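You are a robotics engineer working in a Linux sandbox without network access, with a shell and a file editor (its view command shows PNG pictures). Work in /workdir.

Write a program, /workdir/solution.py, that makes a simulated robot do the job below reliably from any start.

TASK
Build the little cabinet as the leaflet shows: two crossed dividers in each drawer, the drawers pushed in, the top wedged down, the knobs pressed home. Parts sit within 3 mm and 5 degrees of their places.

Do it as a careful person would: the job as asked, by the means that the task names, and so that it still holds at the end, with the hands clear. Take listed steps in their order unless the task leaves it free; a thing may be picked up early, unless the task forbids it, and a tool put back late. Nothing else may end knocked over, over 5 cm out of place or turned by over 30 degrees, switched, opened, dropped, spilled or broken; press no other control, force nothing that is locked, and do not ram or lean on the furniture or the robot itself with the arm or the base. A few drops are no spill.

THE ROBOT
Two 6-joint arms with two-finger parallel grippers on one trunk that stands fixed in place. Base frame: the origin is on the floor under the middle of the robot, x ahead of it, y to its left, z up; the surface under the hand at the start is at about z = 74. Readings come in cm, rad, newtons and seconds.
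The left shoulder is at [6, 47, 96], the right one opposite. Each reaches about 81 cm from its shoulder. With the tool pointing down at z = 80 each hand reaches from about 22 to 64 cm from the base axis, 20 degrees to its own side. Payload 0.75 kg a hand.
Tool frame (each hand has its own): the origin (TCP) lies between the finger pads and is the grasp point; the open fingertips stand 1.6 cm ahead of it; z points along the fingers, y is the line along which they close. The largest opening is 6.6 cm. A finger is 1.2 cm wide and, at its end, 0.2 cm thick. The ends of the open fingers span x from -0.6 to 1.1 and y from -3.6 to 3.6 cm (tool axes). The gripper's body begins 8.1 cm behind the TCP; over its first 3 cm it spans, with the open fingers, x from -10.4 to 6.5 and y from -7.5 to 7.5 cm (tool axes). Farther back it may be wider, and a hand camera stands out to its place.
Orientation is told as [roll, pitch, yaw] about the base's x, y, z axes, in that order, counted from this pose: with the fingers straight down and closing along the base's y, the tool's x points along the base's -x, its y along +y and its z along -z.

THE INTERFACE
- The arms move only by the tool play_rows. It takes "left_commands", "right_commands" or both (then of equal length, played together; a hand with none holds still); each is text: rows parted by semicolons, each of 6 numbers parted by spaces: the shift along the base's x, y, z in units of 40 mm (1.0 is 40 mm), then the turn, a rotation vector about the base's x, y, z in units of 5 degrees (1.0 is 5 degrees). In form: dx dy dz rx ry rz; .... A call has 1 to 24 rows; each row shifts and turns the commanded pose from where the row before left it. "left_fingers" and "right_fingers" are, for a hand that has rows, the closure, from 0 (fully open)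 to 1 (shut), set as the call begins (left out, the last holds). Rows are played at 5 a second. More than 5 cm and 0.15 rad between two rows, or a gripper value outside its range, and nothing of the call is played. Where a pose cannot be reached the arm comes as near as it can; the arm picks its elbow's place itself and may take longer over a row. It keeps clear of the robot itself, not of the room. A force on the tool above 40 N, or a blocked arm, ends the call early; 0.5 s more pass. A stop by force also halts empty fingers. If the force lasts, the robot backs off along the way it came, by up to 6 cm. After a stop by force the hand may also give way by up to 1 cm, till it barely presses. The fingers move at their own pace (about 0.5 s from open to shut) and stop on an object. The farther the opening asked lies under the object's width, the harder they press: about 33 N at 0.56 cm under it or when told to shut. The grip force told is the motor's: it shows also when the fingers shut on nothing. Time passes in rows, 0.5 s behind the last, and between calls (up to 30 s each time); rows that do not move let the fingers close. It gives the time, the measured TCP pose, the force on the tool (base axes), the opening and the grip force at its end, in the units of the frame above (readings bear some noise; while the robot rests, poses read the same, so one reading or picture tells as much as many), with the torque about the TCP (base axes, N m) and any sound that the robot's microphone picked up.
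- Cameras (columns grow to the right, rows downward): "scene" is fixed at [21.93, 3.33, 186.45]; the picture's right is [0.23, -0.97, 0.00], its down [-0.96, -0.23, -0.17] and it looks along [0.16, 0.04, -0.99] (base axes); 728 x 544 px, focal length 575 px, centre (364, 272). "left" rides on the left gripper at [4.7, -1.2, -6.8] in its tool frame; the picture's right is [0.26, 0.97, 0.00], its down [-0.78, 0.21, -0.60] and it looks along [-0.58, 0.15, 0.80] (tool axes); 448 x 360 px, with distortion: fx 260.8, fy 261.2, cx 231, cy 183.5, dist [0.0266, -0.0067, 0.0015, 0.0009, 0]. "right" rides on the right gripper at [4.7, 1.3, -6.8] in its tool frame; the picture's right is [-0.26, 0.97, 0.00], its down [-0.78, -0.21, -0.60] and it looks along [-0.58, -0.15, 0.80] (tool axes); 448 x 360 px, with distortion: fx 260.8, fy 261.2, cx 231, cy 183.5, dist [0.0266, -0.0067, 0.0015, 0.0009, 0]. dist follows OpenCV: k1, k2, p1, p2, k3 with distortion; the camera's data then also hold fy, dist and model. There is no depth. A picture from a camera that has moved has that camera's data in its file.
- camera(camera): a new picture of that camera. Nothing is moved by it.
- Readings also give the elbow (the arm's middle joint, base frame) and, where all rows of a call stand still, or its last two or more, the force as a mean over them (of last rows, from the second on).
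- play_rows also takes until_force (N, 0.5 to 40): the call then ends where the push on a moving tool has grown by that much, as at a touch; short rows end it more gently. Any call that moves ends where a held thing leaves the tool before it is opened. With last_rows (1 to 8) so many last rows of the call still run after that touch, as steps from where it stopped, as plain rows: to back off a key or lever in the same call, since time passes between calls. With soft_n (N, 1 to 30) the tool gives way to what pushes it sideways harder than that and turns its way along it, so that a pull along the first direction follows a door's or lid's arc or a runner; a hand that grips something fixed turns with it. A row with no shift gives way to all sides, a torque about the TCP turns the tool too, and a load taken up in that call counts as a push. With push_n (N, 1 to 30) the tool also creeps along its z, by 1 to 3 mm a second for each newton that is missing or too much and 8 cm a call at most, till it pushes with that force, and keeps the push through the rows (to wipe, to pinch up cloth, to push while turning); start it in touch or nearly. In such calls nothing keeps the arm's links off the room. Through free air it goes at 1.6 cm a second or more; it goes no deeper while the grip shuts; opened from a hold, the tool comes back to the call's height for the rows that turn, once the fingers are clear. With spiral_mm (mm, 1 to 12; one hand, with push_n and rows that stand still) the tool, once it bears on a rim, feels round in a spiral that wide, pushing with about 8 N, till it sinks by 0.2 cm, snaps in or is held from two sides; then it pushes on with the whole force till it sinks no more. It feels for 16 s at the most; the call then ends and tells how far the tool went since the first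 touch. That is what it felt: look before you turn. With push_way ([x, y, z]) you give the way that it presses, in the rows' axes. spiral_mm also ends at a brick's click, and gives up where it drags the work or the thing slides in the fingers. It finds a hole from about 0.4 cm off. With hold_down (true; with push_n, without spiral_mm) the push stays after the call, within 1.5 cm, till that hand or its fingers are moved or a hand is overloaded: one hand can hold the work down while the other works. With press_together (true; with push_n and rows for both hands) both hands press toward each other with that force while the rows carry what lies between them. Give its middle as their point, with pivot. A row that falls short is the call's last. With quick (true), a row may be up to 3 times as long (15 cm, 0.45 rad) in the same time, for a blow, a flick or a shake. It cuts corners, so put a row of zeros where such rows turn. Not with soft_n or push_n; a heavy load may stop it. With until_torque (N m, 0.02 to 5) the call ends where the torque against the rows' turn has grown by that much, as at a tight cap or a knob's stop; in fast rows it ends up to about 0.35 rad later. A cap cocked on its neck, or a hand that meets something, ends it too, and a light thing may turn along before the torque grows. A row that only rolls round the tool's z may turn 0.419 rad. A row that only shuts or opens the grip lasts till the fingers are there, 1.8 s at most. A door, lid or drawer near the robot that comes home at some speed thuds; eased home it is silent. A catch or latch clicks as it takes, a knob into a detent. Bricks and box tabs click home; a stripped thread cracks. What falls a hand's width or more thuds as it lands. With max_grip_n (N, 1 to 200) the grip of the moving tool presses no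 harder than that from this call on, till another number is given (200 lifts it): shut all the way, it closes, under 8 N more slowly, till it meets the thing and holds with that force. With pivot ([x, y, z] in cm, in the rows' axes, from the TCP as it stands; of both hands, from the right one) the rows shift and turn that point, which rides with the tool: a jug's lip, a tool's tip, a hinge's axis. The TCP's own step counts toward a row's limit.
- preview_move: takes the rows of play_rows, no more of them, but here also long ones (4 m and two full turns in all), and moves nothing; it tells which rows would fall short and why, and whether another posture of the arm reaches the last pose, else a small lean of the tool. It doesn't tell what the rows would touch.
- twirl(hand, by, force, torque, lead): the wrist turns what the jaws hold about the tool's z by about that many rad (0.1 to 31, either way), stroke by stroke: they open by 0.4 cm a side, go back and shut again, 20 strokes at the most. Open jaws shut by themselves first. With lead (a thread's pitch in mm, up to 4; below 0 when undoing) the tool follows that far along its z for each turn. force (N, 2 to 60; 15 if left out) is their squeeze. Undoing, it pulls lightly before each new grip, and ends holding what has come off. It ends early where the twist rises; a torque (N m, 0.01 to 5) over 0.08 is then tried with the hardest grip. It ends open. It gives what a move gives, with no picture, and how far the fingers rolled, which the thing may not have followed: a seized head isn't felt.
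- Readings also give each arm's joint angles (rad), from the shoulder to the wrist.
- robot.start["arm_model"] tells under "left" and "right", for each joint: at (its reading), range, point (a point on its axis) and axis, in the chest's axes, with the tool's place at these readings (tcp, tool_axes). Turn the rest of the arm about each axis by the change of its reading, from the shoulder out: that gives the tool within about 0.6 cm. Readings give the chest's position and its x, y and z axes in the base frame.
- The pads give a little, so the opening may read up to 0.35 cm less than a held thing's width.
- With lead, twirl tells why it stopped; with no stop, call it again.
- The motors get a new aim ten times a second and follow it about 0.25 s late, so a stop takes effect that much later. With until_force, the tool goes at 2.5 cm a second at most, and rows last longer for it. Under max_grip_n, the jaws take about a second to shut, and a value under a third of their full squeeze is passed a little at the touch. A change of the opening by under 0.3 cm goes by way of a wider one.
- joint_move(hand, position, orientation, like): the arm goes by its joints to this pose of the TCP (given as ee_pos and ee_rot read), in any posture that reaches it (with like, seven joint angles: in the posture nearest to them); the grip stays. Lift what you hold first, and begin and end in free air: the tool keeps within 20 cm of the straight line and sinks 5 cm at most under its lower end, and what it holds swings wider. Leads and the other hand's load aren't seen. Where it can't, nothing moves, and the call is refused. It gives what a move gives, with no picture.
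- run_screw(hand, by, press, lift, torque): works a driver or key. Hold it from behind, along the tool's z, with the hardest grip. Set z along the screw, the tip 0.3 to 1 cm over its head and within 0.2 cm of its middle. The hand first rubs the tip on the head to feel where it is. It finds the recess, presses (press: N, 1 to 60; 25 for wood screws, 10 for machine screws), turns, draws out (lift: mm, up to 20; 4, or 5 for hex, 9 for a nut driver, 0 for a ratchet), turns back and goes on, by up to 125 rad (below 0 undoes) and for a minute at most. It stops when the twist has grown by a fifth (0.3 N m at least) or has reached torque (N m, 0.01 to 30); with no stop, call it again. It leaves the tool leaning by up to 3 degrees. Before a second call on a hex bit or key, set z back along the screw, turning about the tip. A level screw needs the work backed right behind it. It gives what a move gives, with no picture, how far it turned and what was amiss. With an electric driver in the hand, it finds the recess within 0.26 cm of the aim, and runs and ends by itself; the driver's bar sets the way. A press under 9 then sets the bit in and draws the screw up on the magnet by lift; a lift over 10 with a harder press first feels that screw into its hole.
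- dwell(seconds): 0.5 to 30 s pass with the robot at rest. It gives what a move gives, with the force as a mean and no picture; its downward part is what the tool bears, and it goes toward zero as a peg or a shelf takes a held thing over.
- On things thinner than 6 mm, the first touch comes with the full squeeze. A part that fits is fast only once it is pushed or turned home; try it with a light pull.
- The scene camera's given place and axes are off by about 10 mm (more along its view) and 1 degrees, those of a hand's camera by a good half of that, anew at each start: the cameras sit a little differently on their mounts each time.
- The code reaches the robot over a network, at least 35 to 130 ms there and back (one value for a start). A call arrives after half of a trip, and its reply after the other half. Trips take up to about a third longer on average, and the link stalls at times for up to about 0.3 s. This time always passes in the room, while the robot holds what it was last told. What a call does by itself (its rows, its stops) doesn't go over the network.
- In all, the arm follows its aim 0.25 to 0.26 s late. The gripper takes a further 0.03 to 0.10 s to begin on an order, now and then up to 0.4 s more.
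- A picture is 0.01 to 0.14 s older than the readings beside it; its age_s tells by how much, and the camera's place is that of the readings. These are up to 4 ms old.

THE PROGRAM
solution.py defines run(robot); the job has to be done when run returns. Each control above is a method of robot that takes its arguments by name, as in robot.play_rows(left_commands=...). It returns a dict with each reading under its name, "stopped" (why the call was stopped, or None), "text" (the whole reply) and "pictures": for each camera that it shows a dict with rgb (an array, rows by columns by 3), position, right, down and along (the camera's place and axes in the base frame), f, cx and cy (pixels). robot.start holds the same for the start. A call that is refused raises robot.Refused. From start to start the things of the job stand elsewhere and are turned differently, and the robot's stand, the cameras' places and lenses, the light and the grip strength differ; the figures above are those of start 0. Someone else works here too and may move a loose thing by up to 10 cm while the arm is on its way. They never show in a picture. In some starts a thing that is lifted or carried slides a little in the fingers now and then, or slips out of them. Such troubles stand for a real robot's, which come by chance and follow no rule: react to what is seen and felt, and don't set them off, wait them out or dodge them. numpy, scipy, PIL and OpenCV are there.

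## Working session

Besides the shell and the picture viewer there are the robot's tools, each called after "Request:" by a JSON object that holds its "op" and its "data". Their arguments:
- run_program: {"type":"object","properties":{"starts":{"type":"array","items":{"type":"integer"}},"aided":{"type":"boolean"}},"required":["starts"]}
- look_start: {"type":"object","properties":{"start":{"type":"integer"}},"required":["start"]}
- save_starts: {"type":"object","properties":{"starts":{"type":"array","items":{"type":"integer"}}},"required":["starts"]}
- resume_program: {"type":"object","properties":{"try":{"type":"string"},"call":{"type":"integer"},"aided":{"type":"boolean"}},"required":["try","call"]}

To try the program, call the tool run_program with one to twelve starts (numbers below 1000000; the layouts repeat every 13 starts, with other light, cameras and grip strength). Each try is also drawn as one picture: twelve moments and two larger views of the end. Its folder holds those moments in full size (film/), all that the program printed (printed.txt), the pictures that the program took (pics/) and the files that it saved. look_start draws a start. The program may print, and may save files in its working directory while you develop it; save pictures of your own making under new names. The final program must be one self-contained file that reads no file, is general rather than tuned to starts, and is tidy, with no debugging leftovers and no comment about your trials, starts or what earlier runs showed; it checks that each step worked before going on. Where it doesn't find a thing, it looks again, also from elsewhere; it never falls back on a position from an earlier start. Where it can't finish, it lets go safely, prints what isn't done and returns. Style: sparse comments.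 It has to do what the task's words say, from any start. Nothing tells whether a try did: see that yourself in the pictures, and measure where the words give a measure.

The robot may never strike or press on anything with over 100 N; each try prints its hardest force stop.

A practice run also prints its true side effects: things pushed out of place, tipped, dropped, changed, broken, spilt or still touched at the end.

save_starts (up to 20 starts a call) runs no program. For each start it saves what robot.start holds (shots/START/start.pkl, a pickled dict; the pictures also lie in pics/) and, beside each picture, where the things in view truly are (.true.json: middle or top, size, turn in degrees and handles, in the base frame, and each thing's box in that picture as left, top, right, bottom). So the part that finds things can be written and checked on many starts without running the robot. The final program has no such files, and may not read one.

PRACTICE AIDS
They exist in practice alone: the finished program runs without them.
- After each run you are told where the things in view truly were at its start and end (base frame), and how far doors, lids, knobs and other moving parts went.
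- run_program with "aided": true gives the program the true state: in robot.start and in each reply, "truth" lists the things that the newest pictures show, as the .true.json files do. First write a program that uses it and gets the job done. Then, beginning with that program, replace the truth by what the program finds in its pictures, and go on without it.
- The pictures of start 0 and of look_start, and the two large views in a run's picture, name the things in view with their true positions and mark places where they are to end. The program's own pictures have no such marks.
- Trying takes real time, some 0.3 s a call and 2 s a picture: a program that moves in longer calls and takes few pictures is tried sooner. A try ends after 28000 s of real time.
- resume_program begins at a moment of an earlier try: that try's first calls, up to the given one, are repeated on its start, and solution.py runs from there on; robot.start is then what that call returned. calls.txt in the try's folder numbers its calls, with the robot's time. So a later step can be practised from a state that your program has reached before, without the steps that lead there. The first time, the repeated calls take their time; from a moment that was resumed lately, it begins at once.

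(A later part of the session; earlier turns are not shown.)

```bash
cd /workdir && cat src/i_survey.py src/j_plan.py
```

```text
NAMES = {FOOT: "foot", TOP: "top", DRAWER: "drawer", SIDES[1]: "left side", SIDES[-1]: "right side", BACK: "back",
         LONG_DIVIDER: "long divider", SHORT_DIVIDER: "short divider", WEDGE: "wedge", KNOB: "knob",
         PANEL_RACK: "panel rack", DIVIDER_RACK: "divider rack", KNOB_BLOCK: "block"}
QUARTER = math.pi / 2
# The ways in which the small parts lie, the usual one first.
RESTS = {WEDGE: [resting(WEDGE, turn) for turn in (np.zeros(3), EX * QUARTER, -EX * QUARTER,
                                                   rotvec(rot(EY * 0.098) @ rot(EX * math.pi)))],
         KNOB: [resting(KNOB, EY * turn) for turn in (QUARTER, 0.385, -QUARTER)]}


def part(shape, local=None, parent=None):
    return Frame(resting(shape) if local is None else local, parent, shape, NAMES[shape])


def panel_rack():
    rack = part(PANEL_RACK)
    return [rack, part(SIDES[1], pose((0, 6, 2.2)), rack), part(SIDES[-1], pose((0, -1.02, 2.2)), rack),
            part(BACK, moved(flat(0, -6.02, 0.55, -QUARTER), turn=0.037 * EX), rack)]


def divider_rack():
    rack = part(DIVIDER_RACK)
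    return [rack] + [part((LONG_DIVIDER, SHORT_DIVIDER)[k % 2], pose((4.5 * k - 11.22, 0, 0.6)), rack) for k in range(6)]


def middle_of(thing):
    return apply(thing.T, thing.shape.middle)


class Survey(Bench):
    """Finds the parts and learns the errors of the cameras and the arms."""

    def all_of(self, *shapes):
        return [thing for thing in self.things if thing.shape in shapes]

    def the(self, shape):
        return self.all_of(shape)[0]

    def find_mounts(self):
        for arm in self.arms:
            view = View(self.robot.start["pictures"][arm.side], arm.camera)
            Fit([view], arm.fingers, arm.fingers, [arm.camera], spread((0.5, 0.5, 0.9), 0.007), 3).search(4, 4000)

    def spot(self, view, members, yaws, besides=(), count=4):
        """Puts an assembly where the scene picture shows it; tells how well it matches there."""
        root, results = members[0], []
        root.local = rest = resting(root.shape)
        known = [thing for thing in self.things if thing not in members] + list(besides)
        for T in flat_places(view, members, np.array(yaws) * DEG, count, known):
            root.local = T @ rest
            fit = Fit([view], members, members + known, [root], lying(root.T, 0.6, 0.06), 3).refine((4, 3, 2))
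            results.append((fit.score, fit.overall(), root.local))
        _, match, root.local = max(results, key=lambda result: result[0])
        return match

    def spot_plates(self, view):
        """The top and the foot have one outline, so both ways of telling them apart are tried."""
        results = []
        for shapes in ((TOP, FOOT), (FOOT, TOP)):
            first, second = plates = [part(shape) for shape in shapes]
            matches = [self.spot(view, [first], range(0, 180, 5)), self.spot(view, [second], range(0, 180, 5), [first])]
            results.append(list(zip(plates, matches)))
        return max(results, key=lambda result: sum(match for _, match in result))

    def find_large_parts(self, view):
        def keep(members, match):
            if match < 0.55:
                raise Trouble(f"the {members[0].name} is not to be seen")
            self.add(members[0], lying(members[0].T, 6, 0.2, 0.02, 0.002))
            for member in members[1:]:
                self.add(member, spread(0.07, (0.015, 0.03 if member.shape is BACK else 0.01, 0.01)))
        self.things.clear()
        for members in ([part(DRAWER)] for _ in range(3)):
            keep(members, self.spot(view, members, range(0, 360, 5)))
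        for plate, match in self.spot_plates(view):
            keep([plate], match)
        for members in (panel_rack(), divider_rack(), [part(KNOB_BLOCK)]):
            keep(members, self.spot(view, members, range(-20, 21, 5)))
        self.learn([view], near=True)

    def find_again(self, view, root, match):
        """Searches a scene picture for a better place of a large part; tells how well it then matches."""
        members, before = [root] + [thing for thing in self.things if thing.parent and thing.root is root], root.local
        found = self.spot(view, members, yaw_of(before) / DEG + np.arange(-45, 46, 5))
        if found < max(0.65, match + 0.08) or norm(root.place - before[:3, 3]) > 20:
            root.local = before
            return match
        self.belief.reset(root, lying(root.T, 0.3, 0.03, 0.02, 0.002))
        self.learn([view], near=True)
        return found

    def astray(self, matches, limit):
        """The large parts on the table that do not match the pictures."""
        return [thing for thing, share in matches.items() if share < limit and thing.parent is None and thing.shape not in RESTS]

    def check_scene(self):
        """Looks at the whole table and finds anew what has been moved; tells whether all was found."""
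        matches = self.look(None)
        return all([self.find_again(self.views[0], thing, matches[thing]) > 0.55 for thing in self.astray(matches, 0.7)])

    def map_table(self, view):
        self.table, leaflet = table_and_leaflet(view, self.things)
        self.fixtures[1:] = [Frame(np.eye(4), None, leaflet)] if leaflet else []

    def candidates(self, view):
        """What may be a wedge or a knob in the view, the plainest first."""
        return [part(shape, flat(*place, 0, yaw or 0) @ RESTS[shape][0])
                for place, yaw in dark_spots(view, self.things, self.table) for shape in [KNOB if yaw is None else WEDGE]]

    def note_small_parts(self, view):
        self.spots = self.candidates(view)[:5 - len(self.all_of(WEDGE, KNOB))]

    def recognise(self, view, place):
        """The small part that a close view shows about a place, or None."""
        fits = []
        for shape, rests in RESTS.items():
            for k, rest in enumerate(rests):
                for yaw in range(0, 360, 360 if shape is KNOB and k != 1 else 30):
                    thing = part(shape, flat(*place[:2], 0, yaw * DEG) @ rest)
                    fit = Fit([view], [thing], self.things + [thing], [thing], lying(thing.T, 0.6, 0.15), 2.5)
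                    for twist in fit.guesses(1, 600):
                        fit.step_by(twist)
                        fits.append((fit.refine((4, 2)), 1.0 if k else 1.08))
        fits.sort(key=lambda entry: -entry[0].score * entry[1])
        fits = [(fit.search(2, 600), odds) for fit, odds in fits[:6]]
        if fits:
            best = max(fits, key=lambda entry: entry[0].score * entry[1])[0]
            if best.overall() > 0.55:
                return best.shown[0]
        return None

    def identify(self, spot):
        """Looks at a spot closely; gives the part that lies there, or None."""
        point, thing = middle_of(spot), None
        for arm in sorted(self.arms, key=lambda arm: norm(point - SHOULDER[arm.side])):
            across = spot.T[:3, 1] * (spot.shape is WEDGE)
            if arm.held is None and self.observe(arm, [spot], point, 15, lambda along: abs(along @ across) - 4 * abs(along[2] + 0.75)):
                self.look(arm)
                thing = self.recognise(self.views[0], point)
                if thing:
                    self.add(thing, lying(thing.T, 0.3, 0.05, 0.02, 0.002))
                    self.learn(self.views, near=True)
                    break
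        self.spots.remove(spot)
        return thing

    def overviews(self):
        """Views of the table: from the scene camera, then from the hands."""
        for arm in self.arms:
            self.park(arm)
        self.check_scene()
        yield self.views[0]
        for x, y in itertools.product((35, 58), (-38, -14, 10, 34)):
            arm = self.left if y > 0 else self.right
            if self.observe(arm, [], vec(x, y, TABLE), 32, lambda along: -4 * along[2]):
                self.look(arm)
                yield self.views[0]

    def find_small_part(self, shape):
        """Searches the table till a loose wedge or knob is known."""
        views = self.overviews()
        while all(thing.parent for thing in self.all_of(shape)):
            if self.spots:
                self.identify(min(self.spots, key=lambda spot: spot.shape is not shape))
            elif view := next(views, None):
                self.note_small_parts(view)
            else:
                raise Trouble(f"no {NAMES[shape]} is to be seen")

    def vantages(self, arm, point, distance):
        """Postures from which the hand's camera looks at the point, and the camera's pose at each."""
        for heading, lean, roll in itertools.product(range(0, 360, 30), (0, 22, 44, 66), (0, 60, 180, 300)):
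            if lean or not roll:
                T = pose(R=tool_axes(heading * DEG, lean * DEG, roll * DEG))
                camera = T @ arm.camera.local
                T[:3, 3] = point - distance * camera[:3, 2] - camera[:3, 3]
                q = arm.solve(T) if camera[2, 2] < -0.15 else None
                if q is not None:
                    yield q, T @ arm.camera.local

    def observe(self, arm, subjects, point, distance=17.0, liking=lambda along: 0.0):
        """Brings a hand's camera to where it sees most of the subjects' edges near the point."""
        near = [t for t in self.obstacles([arm.tool]) + self.other(arm).body
                if norm(middle_of(t) - point) < distance + t.shape.radius + 5]
        options = [(0.5 * strain(q[None]) + 0.02 * rows_between(arm.q, q) - liking(camera[:3, 2]) + extra, q, camera[:3, 3])
                   for scale, extra in ((1, 0), (1.4, 0.5), (2, 1.5)) for q, camera in self.vantages(arm, point, scale * distance)]
        rated = []
        for cost, q, eye in sorted(options, key=lambda option: option[0]):
            if len(rated) < 14 and self.clearance(arm, [q], None if arm.held else OPEN, self.cargo(arm))[0] > 1.5:
                for subject in subjects:
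                    points = apply(subject.T, subject.shape.samples(apply(inv(subject.T), eye), 0.04)[0])
                    points = points[np.linalg.norm(points - point, axis=1) < 0.55 * distance]
                    for thing in near:
                        points = points[~thing.shape.hides(apply(inv(thing.T), eye), apply(inv(thing.T), points))]
                    cost -= math.log(len(points) + 1) / len(subjects)
                rated.append((cost, q))
        for _, q in sorted(rated, key=lambda option: option[0])[:3]:
            path = self.route(arm, q, None if arm.held else OPEN)
            if path:
                self.run_along(arm, path, None if arm.held else OPEN)
                return True
        return False

    def find_arm_errors(self):
        """Looks at the parts from several sides with each hand."""
        foot, top, rack, dividers = map(self.the, (FOOT, TOP, PANEL_RACK, DIVIDER_RACK))
        drawers = sorted(self.all_of(DRAWER), key=lambda drawer: drawer.place[0])
        tours = {self.right: ((top, 20, 60), (foot, 80, 45), (rack, -20, 45), (top, 120, 70), (rack, 40, 70)),
                 self.left: ((drawers[1], -20, 60), (foot, -80, 45), (dividers, 20, 45), (drawers[0], -120, 70),
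                             (drawers[2], -40, 70))}
        for arm, tour in tours.items():
            good = 0
            for thing, heading, dip in tour:
                wanted = rot(EZ * heading * DEG) @ rot(EY * dip * DEG) @ EX
                if self.observe(arm, [thing], thing.place + EZ * (8 if thing is rack else 1), 27 if good < 2 else 22,
                                lambda along: 6 * along @ wanted):
                    good += self.look(arm).get(thing, 0) > 0.5
            self.park(arm)
            if good < 3:
                raise Trouble(f"the {arm.side} hand's camera does not find the parts")
STAND_OFF, LIFT, HOVER, RACK_DEPTH = 5.0, 2.6, 2.5, 1.5
AWKWARD = 4.0
HOLD_DOWN, COUNTER, SNAP_FORCE = 23.0, 0.4, 24.0
HALF_TURN = flat(0, 0, 0, math.pi)
TIP_CORNERS = FINGER_TIP + box_corners((-0.49, 0.49), (-0.18, 0.18), (0,))


class Grip:
    """A way to hold a part: the tool's pose in the part's axes, the width held, and what speaks against it."""

    def __init__(self, tip, across, ahead, width, spare, cost):
        R = np.column_stack([np.cross(across, ahead), across, ahead])
        self.T, self.width, self.cost = pose(tip - R @ FINGER_TIP, R), width, cost
        self.opening, self.parting = min(width + spare, OPEN), width + min(spare, 1.0)


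def fan(middles, across, width, leans, beyond=1.0, spare=1.6, cost=0.0, down=-EZ, best=0):
    """Grips whose tips reach beyond each middle, leant about the line of closing by so many degrees."""
    return [Grip(middle + beyond * ahead, flip * across, ahead, width, spare, cost + ((lean - best) / 70) ** 2)
            for lean in (range(-leans, leans + 1, 10) if isinstance(leans, int) else leans)
            for ahead in [rot(across * lean * DEG) @ down] for middle in middles for flip in (1, -1)]


def low_fan(x, across, width, leans, cost=0.0, best=0):
    """Grips on a low part, with the tips just above what it lies on."""
    return [grip for lean in leans for grip in fan([(x, 0, 0.25 + 0.49 * abs(math.sin(lean * DEG)))], across, width,
                                                   [lean], 0, cost=cost, best=best)]


def pushes(point, way):
    """Poses of the shut fingers whose foremost edge bears on a point along the way."""
    basis = rot(np.cross(-EZ, way) * QUARTER) if abs(way[2]) < 0.5 else np.eye(3)
    for heading, lean, roll in itertools.product(range(0, 360, 30), (15, 30, 45, 60), range(0, 360, 45)):
        R = basis @ tool_axes(heading * DEG, lean * DEG, roll * DEG)
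        corners = TIP_CORNERS @ R.T
        foremost = corners[corners @ way > (corners @ way).max() - 0.03].mean(0)
        if R[2, 2] < -0.49:
            yield Grip(point - foremost + R @ FINGER_TIP, R[:, 1], R[:, 2], 0, 0, (lean / 50) ** 2)


class Kind:
    """How parts of one shape are handled: their mass, their grips, the turns that leave them alike, and grips that serve
    only to move them about the table."""

    def __init__(self, mass, grips, likes=(HALF_TURN,), table_grips=()):
        self.mass, self.grips, self.likes, self.table_grips = mass, grips, [np.eye(4), *likes], list(table_grips)


SIDE_GRIPS = fan([(0, 0, 14.9)], EX, 4.0, 70) + fan([(0, 0, 12.9)], EY, 1.2, 70, cost=3)
KINDS = {
    FOOT: Kind(0.31, fan([(0, y, -0.5) for y in (-8.83, 8.83)], EY, 1.93, 40, 0.8, 0.65)),
    SIDES[1]: Kind(0.11, SIDE_GRIPS, ()),
    SIDES[-1]: Kind(0.11, SIDE_GRIPS, ()),
    BACK: Kind(0.065, [grip for y in (0, -1.5, 1.5, -3, 3) for grip in fan([(0, y, 12.1)], EX, 0.6, 70, cost=0.1 * y * y)]),
    TOP: Kind(0.19, fan([(0, 0, 3.3)], EX, 1.6, 50, 1.2)),
    DRAWER: Kind(0.17, fan([(-4.05, y, 2.6) for y in (-1.9, 1.9)], EX, 1.6, 50), (),
                 fan([(4.4, y, 2.6) for y in (-1.9, 1.9)], EX, 0.9, 30, cost=0.5)),
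    LONG_DIVIDER: Kind(0.012, fan([(0, y, 2.4) for y in (-1.5, 1.5)], EX, 0.6, 50)),
    SHORT_DIVIDER: Kind(0.008, fan([(0, y, 2.4) for y in (-1.8, 1.8)], EX, 0.6, 50)),
    WEDGE: Kind(0.005, low_fan(-1.5, EY, 1.2, range(-45, 1, 9), best=-25) + low_fan(-1.5, EY, 1.2, range(9, 46, 9), 1), (),
                low_fan(0, EY, 1.2, range(-45, 46, 9)) + low_fan(0, EX, 4.6, range(-45, 46, 9), 1)),
    KNOB: Kind(0.005, [grip for roll in range(-90, 91, 15) for grip in fan(
        [(-1.35, 0, 0)], rot(EX * roll * DEG) @ EY, 2.2, (15, 25, 35, 45, 55), 0.55, down=EX, best=25)],
        [pose(R=rot(EX * roll * DEG)) for roll in range(15, 360, 15)]),
}


class Seat(Frame):
    """Where a part belongs. In its own axes: its leading points, its way in, and the offset at which it enters best."""

    def __init__(self, local, parent=None, depth=0.0, leads=((0, 0, 0),), way=-EZ, entry=(0, 0, 0), shorts=(0.0,), tight=False):
        super().__init__(local, parent)
        self.depth, self.shorts, self.own_way, self.entry, self.tight = depth, shorts, way, vec(*entry), tight
        self.leads = np.array(leads, float)
        self.lead = self.leads.mean(0)

    @property
    def way(self):
        return self.T[:3, :3] @ self.own_way

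    def has(self, thing):
        """Whether the thing has been let go in this seat, though it may not be home."""
        off = inv(self.T) @ thing.T
        return (thing.parent is self.parent and norm(np.cross(off[:3, 3], self.own_way)) < 1.5
                and abs(off[:3, 3] @ self.own_way) < self.depth + 1)

    def short_by(self, distance, beside=0):
        return self.T @ pose(beside - distance * self.own_way)


class Plan:
    def __init__(self, cost, arm, grip, like=None, short=0.0):
        self.cost, self.arm, self.grip, self.like, self.short = cost, arm, grip, like, short


# By hand, grip and shortfall: a lower bound of the cost, and a function that tells the rest.
Placings = collections.namedtuple("Placings", "grips shorts bounds surcharge")


def cheapest(bounds, surcharge, tries=2000):
    """The index of the least cost, and that cost, given lower bounds and a function that tells the rest."""
    best, least = None, math.inf
    for index in zip(*np.unravel_index(np.argsort(bounds, axis=None)[:tries], bounds.shape)):
        if bounds[index] >= least:
            break
        cost = bounds[index] + surcharge(*index)
        if cost < least:
            best, least = index, float(cost)
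    return best, least


@contextlib.contextmanager
def imagined(*moves):
    """Lets things stand for a while at other poses, each given with what it would ride on."""
    before = [(thing, thing.local, thing.parent) for thing, _, _ in moves]
    for thing, T, parent in moves:
        thing.put(T, parent)
    try:
        yield
    finally:
        for thing, local, parent in before:
            thing.local, thing.parent = local, parent


class Planner(Survey):
    """Chooses the hand and the grip with which a part can be both taken and placed."""

    def room(self, arm, qs, gap, skip=(), alone=True):
        """The cost of how near the hand comes to things; infinite if it would touch."""
        least = self.clearance(arm, qs, gap, skip=skip, alone=alone).min()
        return math.inf if least < 0.12 else 2 * math.exp(-least / 0.25)

    def room_at(self, arm, thing, T, qs, gap, alone=True):
        """The same, with the thing standing at another pose."""
        with imagined((thing, T, None)):
            return self.room(arm, qs, gap, alone=alone)

    def placings(self, thing, seat, only=None):
        """The ways to bring a thing to its seat: by either hand, or by one only while the other stays where it is."""
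        kind = KINDS[thing.shape]
        grips = kind.grips + kind.table_grips * (seat.parent is None)
        tools = np.array([grip.T for grip in grips])[:, None]
        ends, hover = np.array([seat.short_by(short) for short in seat.shorts]) @ tools, seat.short_by(seat.depth + HOVER) @ tools
        qs, strains = zip(*[arm.reach(ends, backed(ends, 4), hover) for arm in self.arms])
        bounds = (np.array(strains) + [[grip.cost] for grip in grips] + 0.5 * np.array(seat.shorts)
                  + np.maximum(0, -ends[..., 2, 0]) + np.where(hover[..., 2, 2] > -0.15, math.inf, 0))
        bounds[[only not in (None, arm) for arm in self.arms]] = math.inf

        @functools.cache
        def surcharge(a, g, s):
            arm, run = self.arms[a], qs[a][g, s]
            cost = self.room_at(arm, thing, seat.short_by(seat.shorts[s], seat.entry), run[:2], grips[g].parting, not only)
            if cost < math.inf:
                cost += self.room(arm, run[2:], grips[g].width, [thing])
            return cost + (0.15 * max(0, SNAP_FORCE - arm.strength(run[0], seat.way)) if seat.tight else 0)
        return Placings(grips, seat.shorts, bounds, surcharge)

    def plan(self, thing, placings, start=None):
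        """The best of the placings for which the thing can also be taken from its start; None if there is none."""
        (grips, shorts, put_bounds, put_surcharge), likes = placings, KINDS[thing.shape].likes
        start = thing.T if start is None else start
        tools = start @ np.array(likes) @ np.array([grip.T for grip in grips])[:, None]
        qs, strains = map(np.array, zip(*[arm.reach(tools, backed(tools, STAND_OFF), pose(LIFT * EZ) @ tools)
                                          for arm in self.arms]))
        bounds = strains + 0.03 * np.abs(qs[..., 0, 5]) + np.where(tools[..., 2, 2] > -0.15, math.inf, 0.3 * (1 + tools[..., 2, 2]))

        @functools.cache
        def take_surcharge(a, g, k):
            return self.room_at(self.arms[a], thing, start, qs[a, g, k, :2], grips[g].opening)

        def surcharge(a, g, s, k):
            cost = put_surcharge(a, g, s)
            return cost + take_surcharge(a, g, k) if cost < math.inf else cost
        index, cost = cheapest(put_bounds[..., None] + bounds[:, :, None], surcharge)
        return index and Plan(cost, self.arms[index[0]], grips[index[1]], likes[index[3]], shorts[index[2]])

    def plan_push(self, thing, seat, point, arms, force, alone=True):
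        """The hand and its pose for pushing the thing home at a point, with a force; None if there is none."""
        grips = list(pushes(point, seat.own_way))
        tools = np.array([grip.T for grip in grips])
        qs, strains = map(np.array, zip(*[arm.reach(seat.short_by(0.5) @ tools, thing.T @ pose(-1.5 * seat.own_way) @ tools,
                                                    seat.short_by(-0.3) @ tools) for arm in arms]))

        def surcharge(a, g):
            arm, run = arms[a], qs[a, g]
            cost = self.room(arm, run[1:2], 0, alone=alone)
            if cost < math.inf:
                cost += self.room_at(arm, thing, seat.T, run[:1], 0) + self.room(arm, run[2:], 0, [thing], alone)
            return cost + 0.01 * rows_between(arm.q, run[1]) + 0.3 * max(0, norm(force) - arm.strength(run[2], unit(force)))
        index, cost = cheapest(strains + [grip.cost for grip in grips], surcharge, 500)
        return index and Plan(cost, arms[index[0]], grips[index[1]])

    def gaps_at(self, shape, poses, things):
        """The least distance of a shape from the things, at each pose."""
        points = shape.skin(1.2)
        cloud = np.array([apply(T, points) for T in poses])
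        return least_gap(cloud, np.zeros(len(points)), things, False)

    def on_the_table(self, shape, T):
        cells = np.round(cells_of(apply(T, shape.middle + 1.1 * (shape.corners - shape.middle)))).astype(int)
        return bool(np.all((cells >= 0) & (cells < self.table.shape)) and self.table[tuple(cells.T)].all())

    def free_places(self, thing, near, avoid, count=1500):
        """Poses on the table, about a point and the nearest first, at which the thing would have room, and how much."""
        rest = RESTS[thing.shape][0] if thing.shape in RESTS else resting(thing.shape)
        offsets = self.rng.normal(size=(count, 2)) * self.rng.uniform(2, 16, (count, 1))
        sway = math.pi if thing.shape is WEDGE else 0.6
        poses = [flat(*(near + offset), 0, yaw_of(thing.T) * (thing.shape is not KNOB) + self.rng.uniform(-sway, sway)) @ rest
                 for offset in offsets[np.argsort(np.linalg.norm(offsets, axis=1))]]
        gaps = self.gaps_at(thing.shape, poses, self.obstacles([thing]) + list(avoid))
        return [(T, gap) for T, gap in zip(poses, gaps) if gap > 1.5 and self.on_the_table(thing.shape, T)]

    def cost_of(self, thing, placings):
        plan = self.plan(thing, placings)
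        return plan.cost if plan else math.inf

    def plan_move(self, thing, near, onward, avoid):
        """A free place about a point and the plan that puts the thing there; `onward` tells the cost of going on from it."""
        found = []
        for T, gap in self.free_places(thing, near, avoid)[:150]:
            with imagined((thing, T, None)):
                cost = onward() if len(found) < 5 else math.inf
            plan = cost < math.inf and self.plan(thing, self.placings(thing, Seat(T)))
            if plan:
                found.append((cost + plan.cost - 0.6 * gap, T, plan))
        return min(found, key=lambda entry: entry[0])[1:] if found else None

    def plan_handover(self, thing, placings):
        """A pose in the air at which the thing can change hands, the giver's plan and the taker's."""
        found = []
        for x, y, yaw in itertools.product((28, 33), (-5, 0, 5), (-20, 0, 20)):
            T = flat(x, y, TABLE + 12, yaw * DEG)
            taking = self.gaps_at(thing.shape, [T], self.obstacles([thing]))[0] > 2.5 and self.plan(thing, placings, T)
            if taking:
                with taking.arm.imagined(taking.arm.joints(T @ taking.like @ taking.grip.T)):
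                    giving = self.plan(thing, self.placings(thing, Seat(T), self.other(taking.arm)))
                if giving:
                    found.append((giving.cost + taking.cost, T, giving, taking))
        return min(found, key=lambda entry: entry[0])[1:] if found else None
```

```bash
cd /workdir && cat x_dev.py x3.py mock.py build.py
```

```text
import pickle, os, sys, time, traceback, io, json
np.set_printoptions(precision=2, suppress=True, linewidth=200)
_G = globals()
def _names():
    N = {}
    for k, v in list(_G.items()):
        if isinstance(v, Shape) or (isinstance(v, type) and v.__module__ == Shape.__module__): N.setdefault(id(v), k)
    for k in ('SIDES', 'FINGERS'):
        for s in (1, -1): N[id(_G[k][s])] = f'{k}[{s}]'
    return N
def save_state(obj, f, robot=None):
    N = _names()
    class P(pickle.Pickler):
        def persistent_id(self, o):
            if o is robot and o is not None: return 'ROBOT'
            return N.get(id(o))
    with open(f, 'wb') as h: P(h, 4).dump(obj)
def load_state(f, robot=None):
    class U(pickle.Unpickler):
        def persistent_load(self, k): return robot if k == 'ROBOT' else eval(k, _G)
    j = U(open(f, 'rb')).load()
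    for a in j.arms: a.__dict__.setdefault('trail', []); a.__dict__.setdefault('adrift', False); a.__dict__.setdefault('angles', None)
    j.__dict__.setdefault('snaps', 0); j.__dict__.setdefault('fast', set())
    return j
def _vget(self):
    d = dict(self.__dict__); d.pop('image'); d['_maps'] = {}; return d
def _vset(self, d):
    self.__dict__.update(d)
    self.image = cv2.GaussianBlur(self.rgb.astype(np.float32), (0, 0), 0.7)
    self.image *= 110 / max(50.0, float(np.percentile(self.image, 65)))
View.__getstate__, View.__setstate__ = _vget, _vset
def overlay(v, things, sc=1.4, step=4):
    im = cv2.resize(np.ascontiguousarray(v.rgb[:, :, ::-1]), None, fx=sc, fy=sc, interpolation=cv2.INTER_CUBIC)
    o = Outline(v, things, things, (), step)
    for p in (o.pixels + 0.5) * sc - 0.5: cv2.circle(im, (int(p[0] * 16), int(p[1] * 16)), 9, (255, 0, 0), -1, cv2.LINE_AA, 4)
    return im[::-1, ::-1].copy() if v.size[0] < 500 else im
def log(*a):
    with open('log.txt', 'a') as f: print(*a, file=f)
def start_number():
    try: return int(os.getcwd().split('start')[-1].split('/')[0].split('_')[0])
    except Exception: return None
_why = ['']
def _tinit(self, text): _why[0] = text; Exception.__init__(self, text)
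Trouble.__init__ = _tinit
class Dev(Job):
    n = 0; looked = 0; calls = 0; t = 0.0; last = {}
    def take(self, reply):
        self.calls += 1; self.t = reply['time']; self.last = {k: v for k, v in reply.items() if k not in ('pictures', 'arm_model')}
        txt = reply.get('text', '')
        if reply.get('stopped') or any(w in txt.lower() for w in ('sound', 'click', 'thud', 'heard')):
            log('   !!', self.calls - 1, reply.get('stopped'), [l[:120] for l in txt.splitlines() if not l.startswith(('left', 'right', 'chest', 'time', 'stop'))])
        return super().take(reply)
    def view(self, arm=None):
        self.calls += 1
        robot = self.robot; dev = self
        class Spy:
            def camera(s, camera):
                r = robot.camera(camera=camera); dev.truth = r.get('truth') or []; return r
        self.robot = Spy()
        try: return super().view(arm)
        finally: self.robot = robot
    truth = []
    def true_of(self, x):
        key = x.name.split()[-1]; key = {'drawer': 'drawer box'}.get(key, key)
        c = [t for t in self.truth if t['name'].endswith(key) and norm(vec(*t['centre']) - middle_of(x)) < 3 and (x.shape not in (LONG_DIVIDER, SHORT_DIVIDER) or t['name'] == x.name)]
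        return min(c, key=lambda t: norm(vec(*t['centre']) - middle_of(x))) if c else None
    def versus(self, x, ref):
        t, r = self.true_of(x), ref and self.true_of(ref)
        if not t: return ''
        off = vec(*t['centre']) - middle_of(x) - ((vec(*r['centre']) - middle_of(ref)) * (1, 1, 0) if r else 0)
        z = apply(x.T, x.shape.corners)[:, 2]
        return 'TRUE-bel mm %s%s z %s/%s tilt %s' % (np.round(10 * off @ x.T[:3, :3]).astype(int), '' if r else '*', t['foot_top_z'], np.round([z.min(), z.max()], 1), t.get('tilt'))
    def say(self, *a): log('%5.0f c%-4d' % (self.t, self.calls - 1), *a)
    def learn(self, views, near=False):
        self.n += 1; t = time.process_time(); self.looked = self.calls
        keep = getattr(self, 'views', None); self.views = views
        save_state(self, f'k{self.n:03d}.pkl', self.robot)
        before = {x: x.T for x in self.things}
        m = super().learn(views, near)
        for k, v in enumerate(views):
            im = overlay(v, self.things); cv2.putText(im, f'{self.n} t={self.t:.0f}', (5, 18), 0, 0.5, (0, 255, 255), 1)
            cv2.imwrite(f'o{self.n:03d}{"abc"[k]}.jpg', im)
        who = ''.join('L' if v.frame is self.left.camera else 'R' if v.frame is self.right.camera else 'S' for v in views)
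        self.say(f' look {self.n}{who} {time.process_time() - t:.1f}s', ' '.join('%s %.2f(%.1f)' % (x.name.replace(' ', '_')[:8], s, 10 * np.linalg.norm(
            apply(x.T, x.shape.corners) - apply(before[x], x.shape.corners), axis=1).max()) for x, s in m.items() if s < 0.5 or np.abs(x.T - before[x]).max() > 0.035))
        return m
    def force(self, arm): return np.array(self.last[arm.side + '_ft_force'])
    def lag(self, arm, seat):
        s, b = super().lag(arm, seat)
        if getattr(self, 'lastlag', None) != (self.calls, self.n): self.say('   lag %.2f/%.1f' % (s, seat.depth), 'beside', np.round(10 * b, 1), 'deg', np.round(rotvec((inv(seat.T) @ arm.held.T)[:3, :3]) / DEG, 1), 'F', self.force(arm), self.versus(arm.held, seat.parent) if self.looked == self.calls else '')
        self.lastlag = (self.calls, self.n)
        return s, b
    def grasp(self, thing, plan):
        T = thing.T @ plan.like @ plan.grip.T
        self.say('GRASP', thing.name, plan.arm.side, 'cost %.2f lean %.0f short %.1f' % (plan.cost, math.acos(min(1, -T[2, 2])) / DEG, plan.short), 'tip', apply(plan.grip.T, FINGER_TIP), 'z', plan.grip.T[:3, 2], 'x', plan.grip.T[:3, 0])
        super().grasp(thing, plan)
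        D = thing.local @ plan.grip.T @ pose(FINGER_TIP)
        self.say('  closed gap', plan.arm.gap, 'grip', self.last[plan.arm.side + '_gripper_force'], 'off mm', 10 * (D[:3, 3] - FINGER_TIP))
    def face(self, thing, way, plan, *a):
        T = thing.T @ plan.grip.T
        self.say('FACE', thing.name, plan.arm.side, 'cost %.2f' % plan.cost, 'tip', apply(plan.grip.T, FINGER_TIP), 'z', plan.grip.T[:3, 2], 'x', plan.grip.T[:3, 0], 'strength %.0f' % plan.arm.strength(plan.arm.joints(T), thing.T[:3, :3] @ way))
        super().face(thing, way, plan, *a)
    bearing = None
    def bear(self, arm, thing, way, *a):
        self.bearing = apply(arm.tool.T, FINGER_TIP); self.say('BEAR', arm.side, 'strength %.1f' % arm.strength(arm.q, way))
        try: return super().bear(arm, thing, way, *a)
        finally: self.bearing = None
    def play(self, aims, gap=None):
        super().play(aims, gap); arm = next(iter(aims))
        if self.bearing is not None:
            self.say('   bear F', self.force(arm), 'moved', apply(arm.tool.T, FINGER_TIP) - self.bearing, 'other', self.force(self.other(arm)))
            if self.truth and self.spy:
                self.view(arm); self.say('      ', [(t['name'][-4:], t['centre']) for t in self.truth if t['name'] in ('drawer knob', 'cabinet foot', 'tusk wedge') and norm(vec(*t['centre'][:2]) - self.the(FOOT).place[:2]) < 12])
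    spy = False
    def find_in_hand(self, arm):
        r = super().find_in_hand(arm)
        D = arm.held.local @ arm.plan.grip.T @ pose(FINGER_TIP)
        self.say('   in hand%s mm' % (' SLID' if r > 0.35 else ''), 10 * (D[:3, 3] - FINGER_TIP), 'deg', rotvec(D[:3, :3]) / DEG, 'gap', arm.gap, arm.held.name, self.versus(arm.held, None))
        return r
    def choose_site(self):
        t = time.process_time(); T = super().choose_site(); self.say('SITE', T[:2, 3], round(yaw_of(T) / DEG), '%.0fs' % (time.process_time() - t)); return T
    def release(self, arm, *a):
        if not self.holds(arm): self.say('SLIPPED OUT', arm.held.name, arm.gap)
        super().release(arm, *a)
    def recover(self, afresh):
        self.say('RECOVER', afresh, self.why, [a.gap for a in self.arms]); print('(%s)' % self.why, end=' ')
        self.nrec += 1
        if self.nrec > self.maxrec: raise RuntimeError('too many')
        super().recover(afresh)
    nrec = 0; maxrec = 4
    @property
    def why(self): return _why[0]
    def step(self, name, f, *a):
        t = self.t; self.say('=====', name)
        try:
            r = f(*a) if name == 'begin' else self.attempt(f, *a); print(name, '%.0f' % (self.t - t), end='; '); self.checkpoint(name); return True
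        except Trouble as e:
            print(name, 'TROUBLE', e, end='; '); self.say('TROUBLE', e, [a.gap for a in self.arms]); return False
        except Exception:
            print(name, 'CRASH', traceback.format_exc()[-400:] if self.nrec <= self.maxrec else ''); log(traceback.format_exc()); return False
    def checkpoint(self, name):
        save_state(self, f'cp_{self.calls - 1:04d}_{name.replace(" ", "_")}.pkl', self.robot)
    def snap(self, arm, tag):
        v = self.view(arm); self.views = [v]; save_state(self, f's_{tag}.pkl', self.robot)
        cv2.imwrite(f's_{tag}.jpg', overlay(v, self.things))
NAMES_SHORT = 'foot sideL sideR back div0l div0s div1l div1s div2l div2s drawer0 drawer1 drawer2 top wedge1 wedge-1 knob0 knob1 knob2 check'.split()
def dev_steps(j):
    if not hasattr(j, 'S'): j.S = [(f.__name__, a) for _, f, *a in j.steps()]
    return [(n, lambda f=f, a=a: getattr(j, f)(*a)) for n, (f, a) in zip(NAMES_SHORT, j.S)]
def run(robot):
    cfg = json.load(open('/workdir/cfg.json'))
    if cfg.get('resume'):
        j = load_state(cfg['resume'], robot); j.n = 500
    else:
        j = Dev(robot)
        if not j.step('begin', j.begin): return
    S = dev_steps(j); names = [n for n, _ in S]
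    for name, f in S[names.index(cfg.get('first', 'foot')):names.index(cfg.get('last', 'knob2')) + 1]:
        if not j.step(name, f): return
exec(open('/workdir/dev.py').read())
KNOBS={0:[(50.6,-24),(36,-42.3),(40,13.2)],1:[(72.3,-22.4),(49,-30),(44,-42)],2:[(45,-23.5),(59.5,-33),(51.2,-41.8)],3:[(66.5,-10.5),(38.9,-38.7),(61,-31.8)],4:[(47.9,-33),(72,-30),(35,-37)],
 5:[(65,-19.7),(55.5,-22.6),(49.7,-24)],6:[(62,-38.2),(38,-40.7),(34,-48)],7:[(68.9,-32.7),(62.5,-41.5),(49,-48)],8:[(31.2,-51.8),(23.7,-3),(36.3,-46.8)],9:[(64.4,-28.6),(42.7,-33),(55,-40)],10:[(32.2,-40.2),(38,-43),(63,-15)],11:[(50,-24),(42,-33),(35,-34)],12:[(60,-24.8),(35,-32.2),(55,-35)]}
WEDGES={9:[(32.7,-47.8,5),(46.4,-49.4,9)]}
class FakeRobot:
    def __init__(s,n): s.start=start(n)
class Mock(Job):
    verbose=True
    def __init__(s,n):
        s.n=n;s.t=0;s.calls=0;s.pics=0;s.worst=9;s.trace=[]
        super().__init__(FakeRobot(n))
    def place_joints(s,arm,T):
        arm.q=inverse(arm.side,T);arm.refresh();s.t+=2
    def follow(s,arm,qs,gap=None,force=(0,0,0)):
        s.t+=0.2*len(qs)+0.6;s.calls+=1
        if gap is not None:
            arm.gap=gap if gap>0 else s._w
        arm.q=np.array(qs[-1]);arm.refresh()
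    def play(s,aims,gap=None): s.t+=1
    def bear(s,arm,thing,way,*a):
        s.trace.append(('F',arm.side[0],arm.strength(arm.q,way)))
        if arm.strength(arm.q,way)>20: s.fast.add(thing)
    def tell(s,what,thing,plan,T):
        if s.verbose: print('    %s %s %s cost %.2f lean %.0f short %.1f'%(what,thing.name,plan.arm.side,plan.cost,math.acos(min(1,-T[2,2]))/DEG,plan.short),'tip',apply(plan.grip.T,FINGER_TIP).round(1),'z',plan.grip.T[:3,2].round(1),'x',plan.grip.T[:3,0].round(1))
        s.trace.append((what+thing.name,plan.arm.side[0],plan.cost))
    def grasp(s,thing,plan):
        s._w=plan.grip.width;s.tell('',thing,plan,thing.T@plan.like@plan.grip.T)
        super().grasp(thing,plan);s._w=0
    def face(s,thing,way,plan,*a):
        super().face(thing,way,plan,*a)
        if plan: s.tell('push',thing,plan,thing.T@plan.grip.T)
        return plan
    def find_in_hand(s,arm): return 0
    def look(s,*arms):
        s.pics+=len(arms);s.views=[];return {t:1.0 for t in s.things}
    def setup(s):
        for arm in s.arms: s.place_joints(arm,PARKED[arm.side])
        n=s.n;W=[]
        for t in truth(n):
            x,y,z=t['centre'];a=(t['yaw']+90)*DEG;nm=t['name']
            M=None
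            if nm=='cabinet foot': M=[part(FOOT)]
            if nm=='cabinet top': M=[part(TOP)]
            if nm=='drawer box': M=[part(DRAWER)]
            if nm=='tusk wedge': W.append((x,y,t['yaw']))
            if nm=='cabinet back':
                M=panel_rack();y+=6.2;a=0;s.add(part(KNOB_BLOCK,flat(x-15,y-16.5,74)),spread(0.1,0.01))
            if M:
                M[0].local=flat(x,y,0,a)@M[0].local
                for m in M: s.add(m,spread(0.1,0.01))
        for x,y,a in WEDGES.get(n,W): s.add(part(WEDGE,flat(x,y,74,(a+180)*DEG)),spread(0.1,0.01))
        for x,y in KNOBS[n]: s.add(part(KNOB,flat(x,y,0)@RESTS[KNOB][0]),spread(0.1,0.01))
        x,y,z=[t for t in truth(n) if t['name']=='long divider'][0]['centre']
        M=divider_rack();M[0].local=flat(x+11.22,y,74)
        for m in M: s.add(m,spread(0.1,0.01))
        R=s.the(PANEL_RACK).place;edge=R[0]-27.3
        s.table=(FIELD[...,0]>edge)&(FIELD[...,1]>-45)&(FIELD[...,0]<75)
        s.fixtures.append(Frame(np.eye(4),None,Shape(pieces=[[(x+0.25*r,y+R[1]+13.5,74+r) for x,y in((R[0]+19,7),(R[0]+19,50),(90,7),(90,50)) for r in(0,30)]])))
if __name__=='__main__':
  Mock.verbose='-q' not in sys.argv
  for n in [int(a) for a in sys.argv[1:] if a.isdigit()]:
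    m=Mock(n);m.setup();t00=time.time()
    for name,f in dev_steps(m):
        t=time.time();t0=m.t
        try: f()
        except Trouble as e: print('  !!',name,e);break
        if m.verbose: print('  ',name,'cpu %.1f sim %.0f'%(time.time()-t,m.t-t0))
    F=m.the(FOOT);print(n,'site',F.place[:2].round(0),round(yaw_of(F.T)/DEG),'sim %.0f cpu %.0f'%(m.t,time.time()-t00),' '.join('%s:%s%.1f'%(a.replace(' ','')[:5],b,c) for a,b,c in m.trace))
import sys
files=sys.argv[1:]
out='\n\n'.join(open(f if f.endswith('.py') else f'/workdir/src/{f}.py').read().strip('\n')+'\n' for f in files)
open('/workdir/solution.py','w').write(out)
compile(out,'solution.py','exec')
print(len(out.splitlines()),'lines')
```

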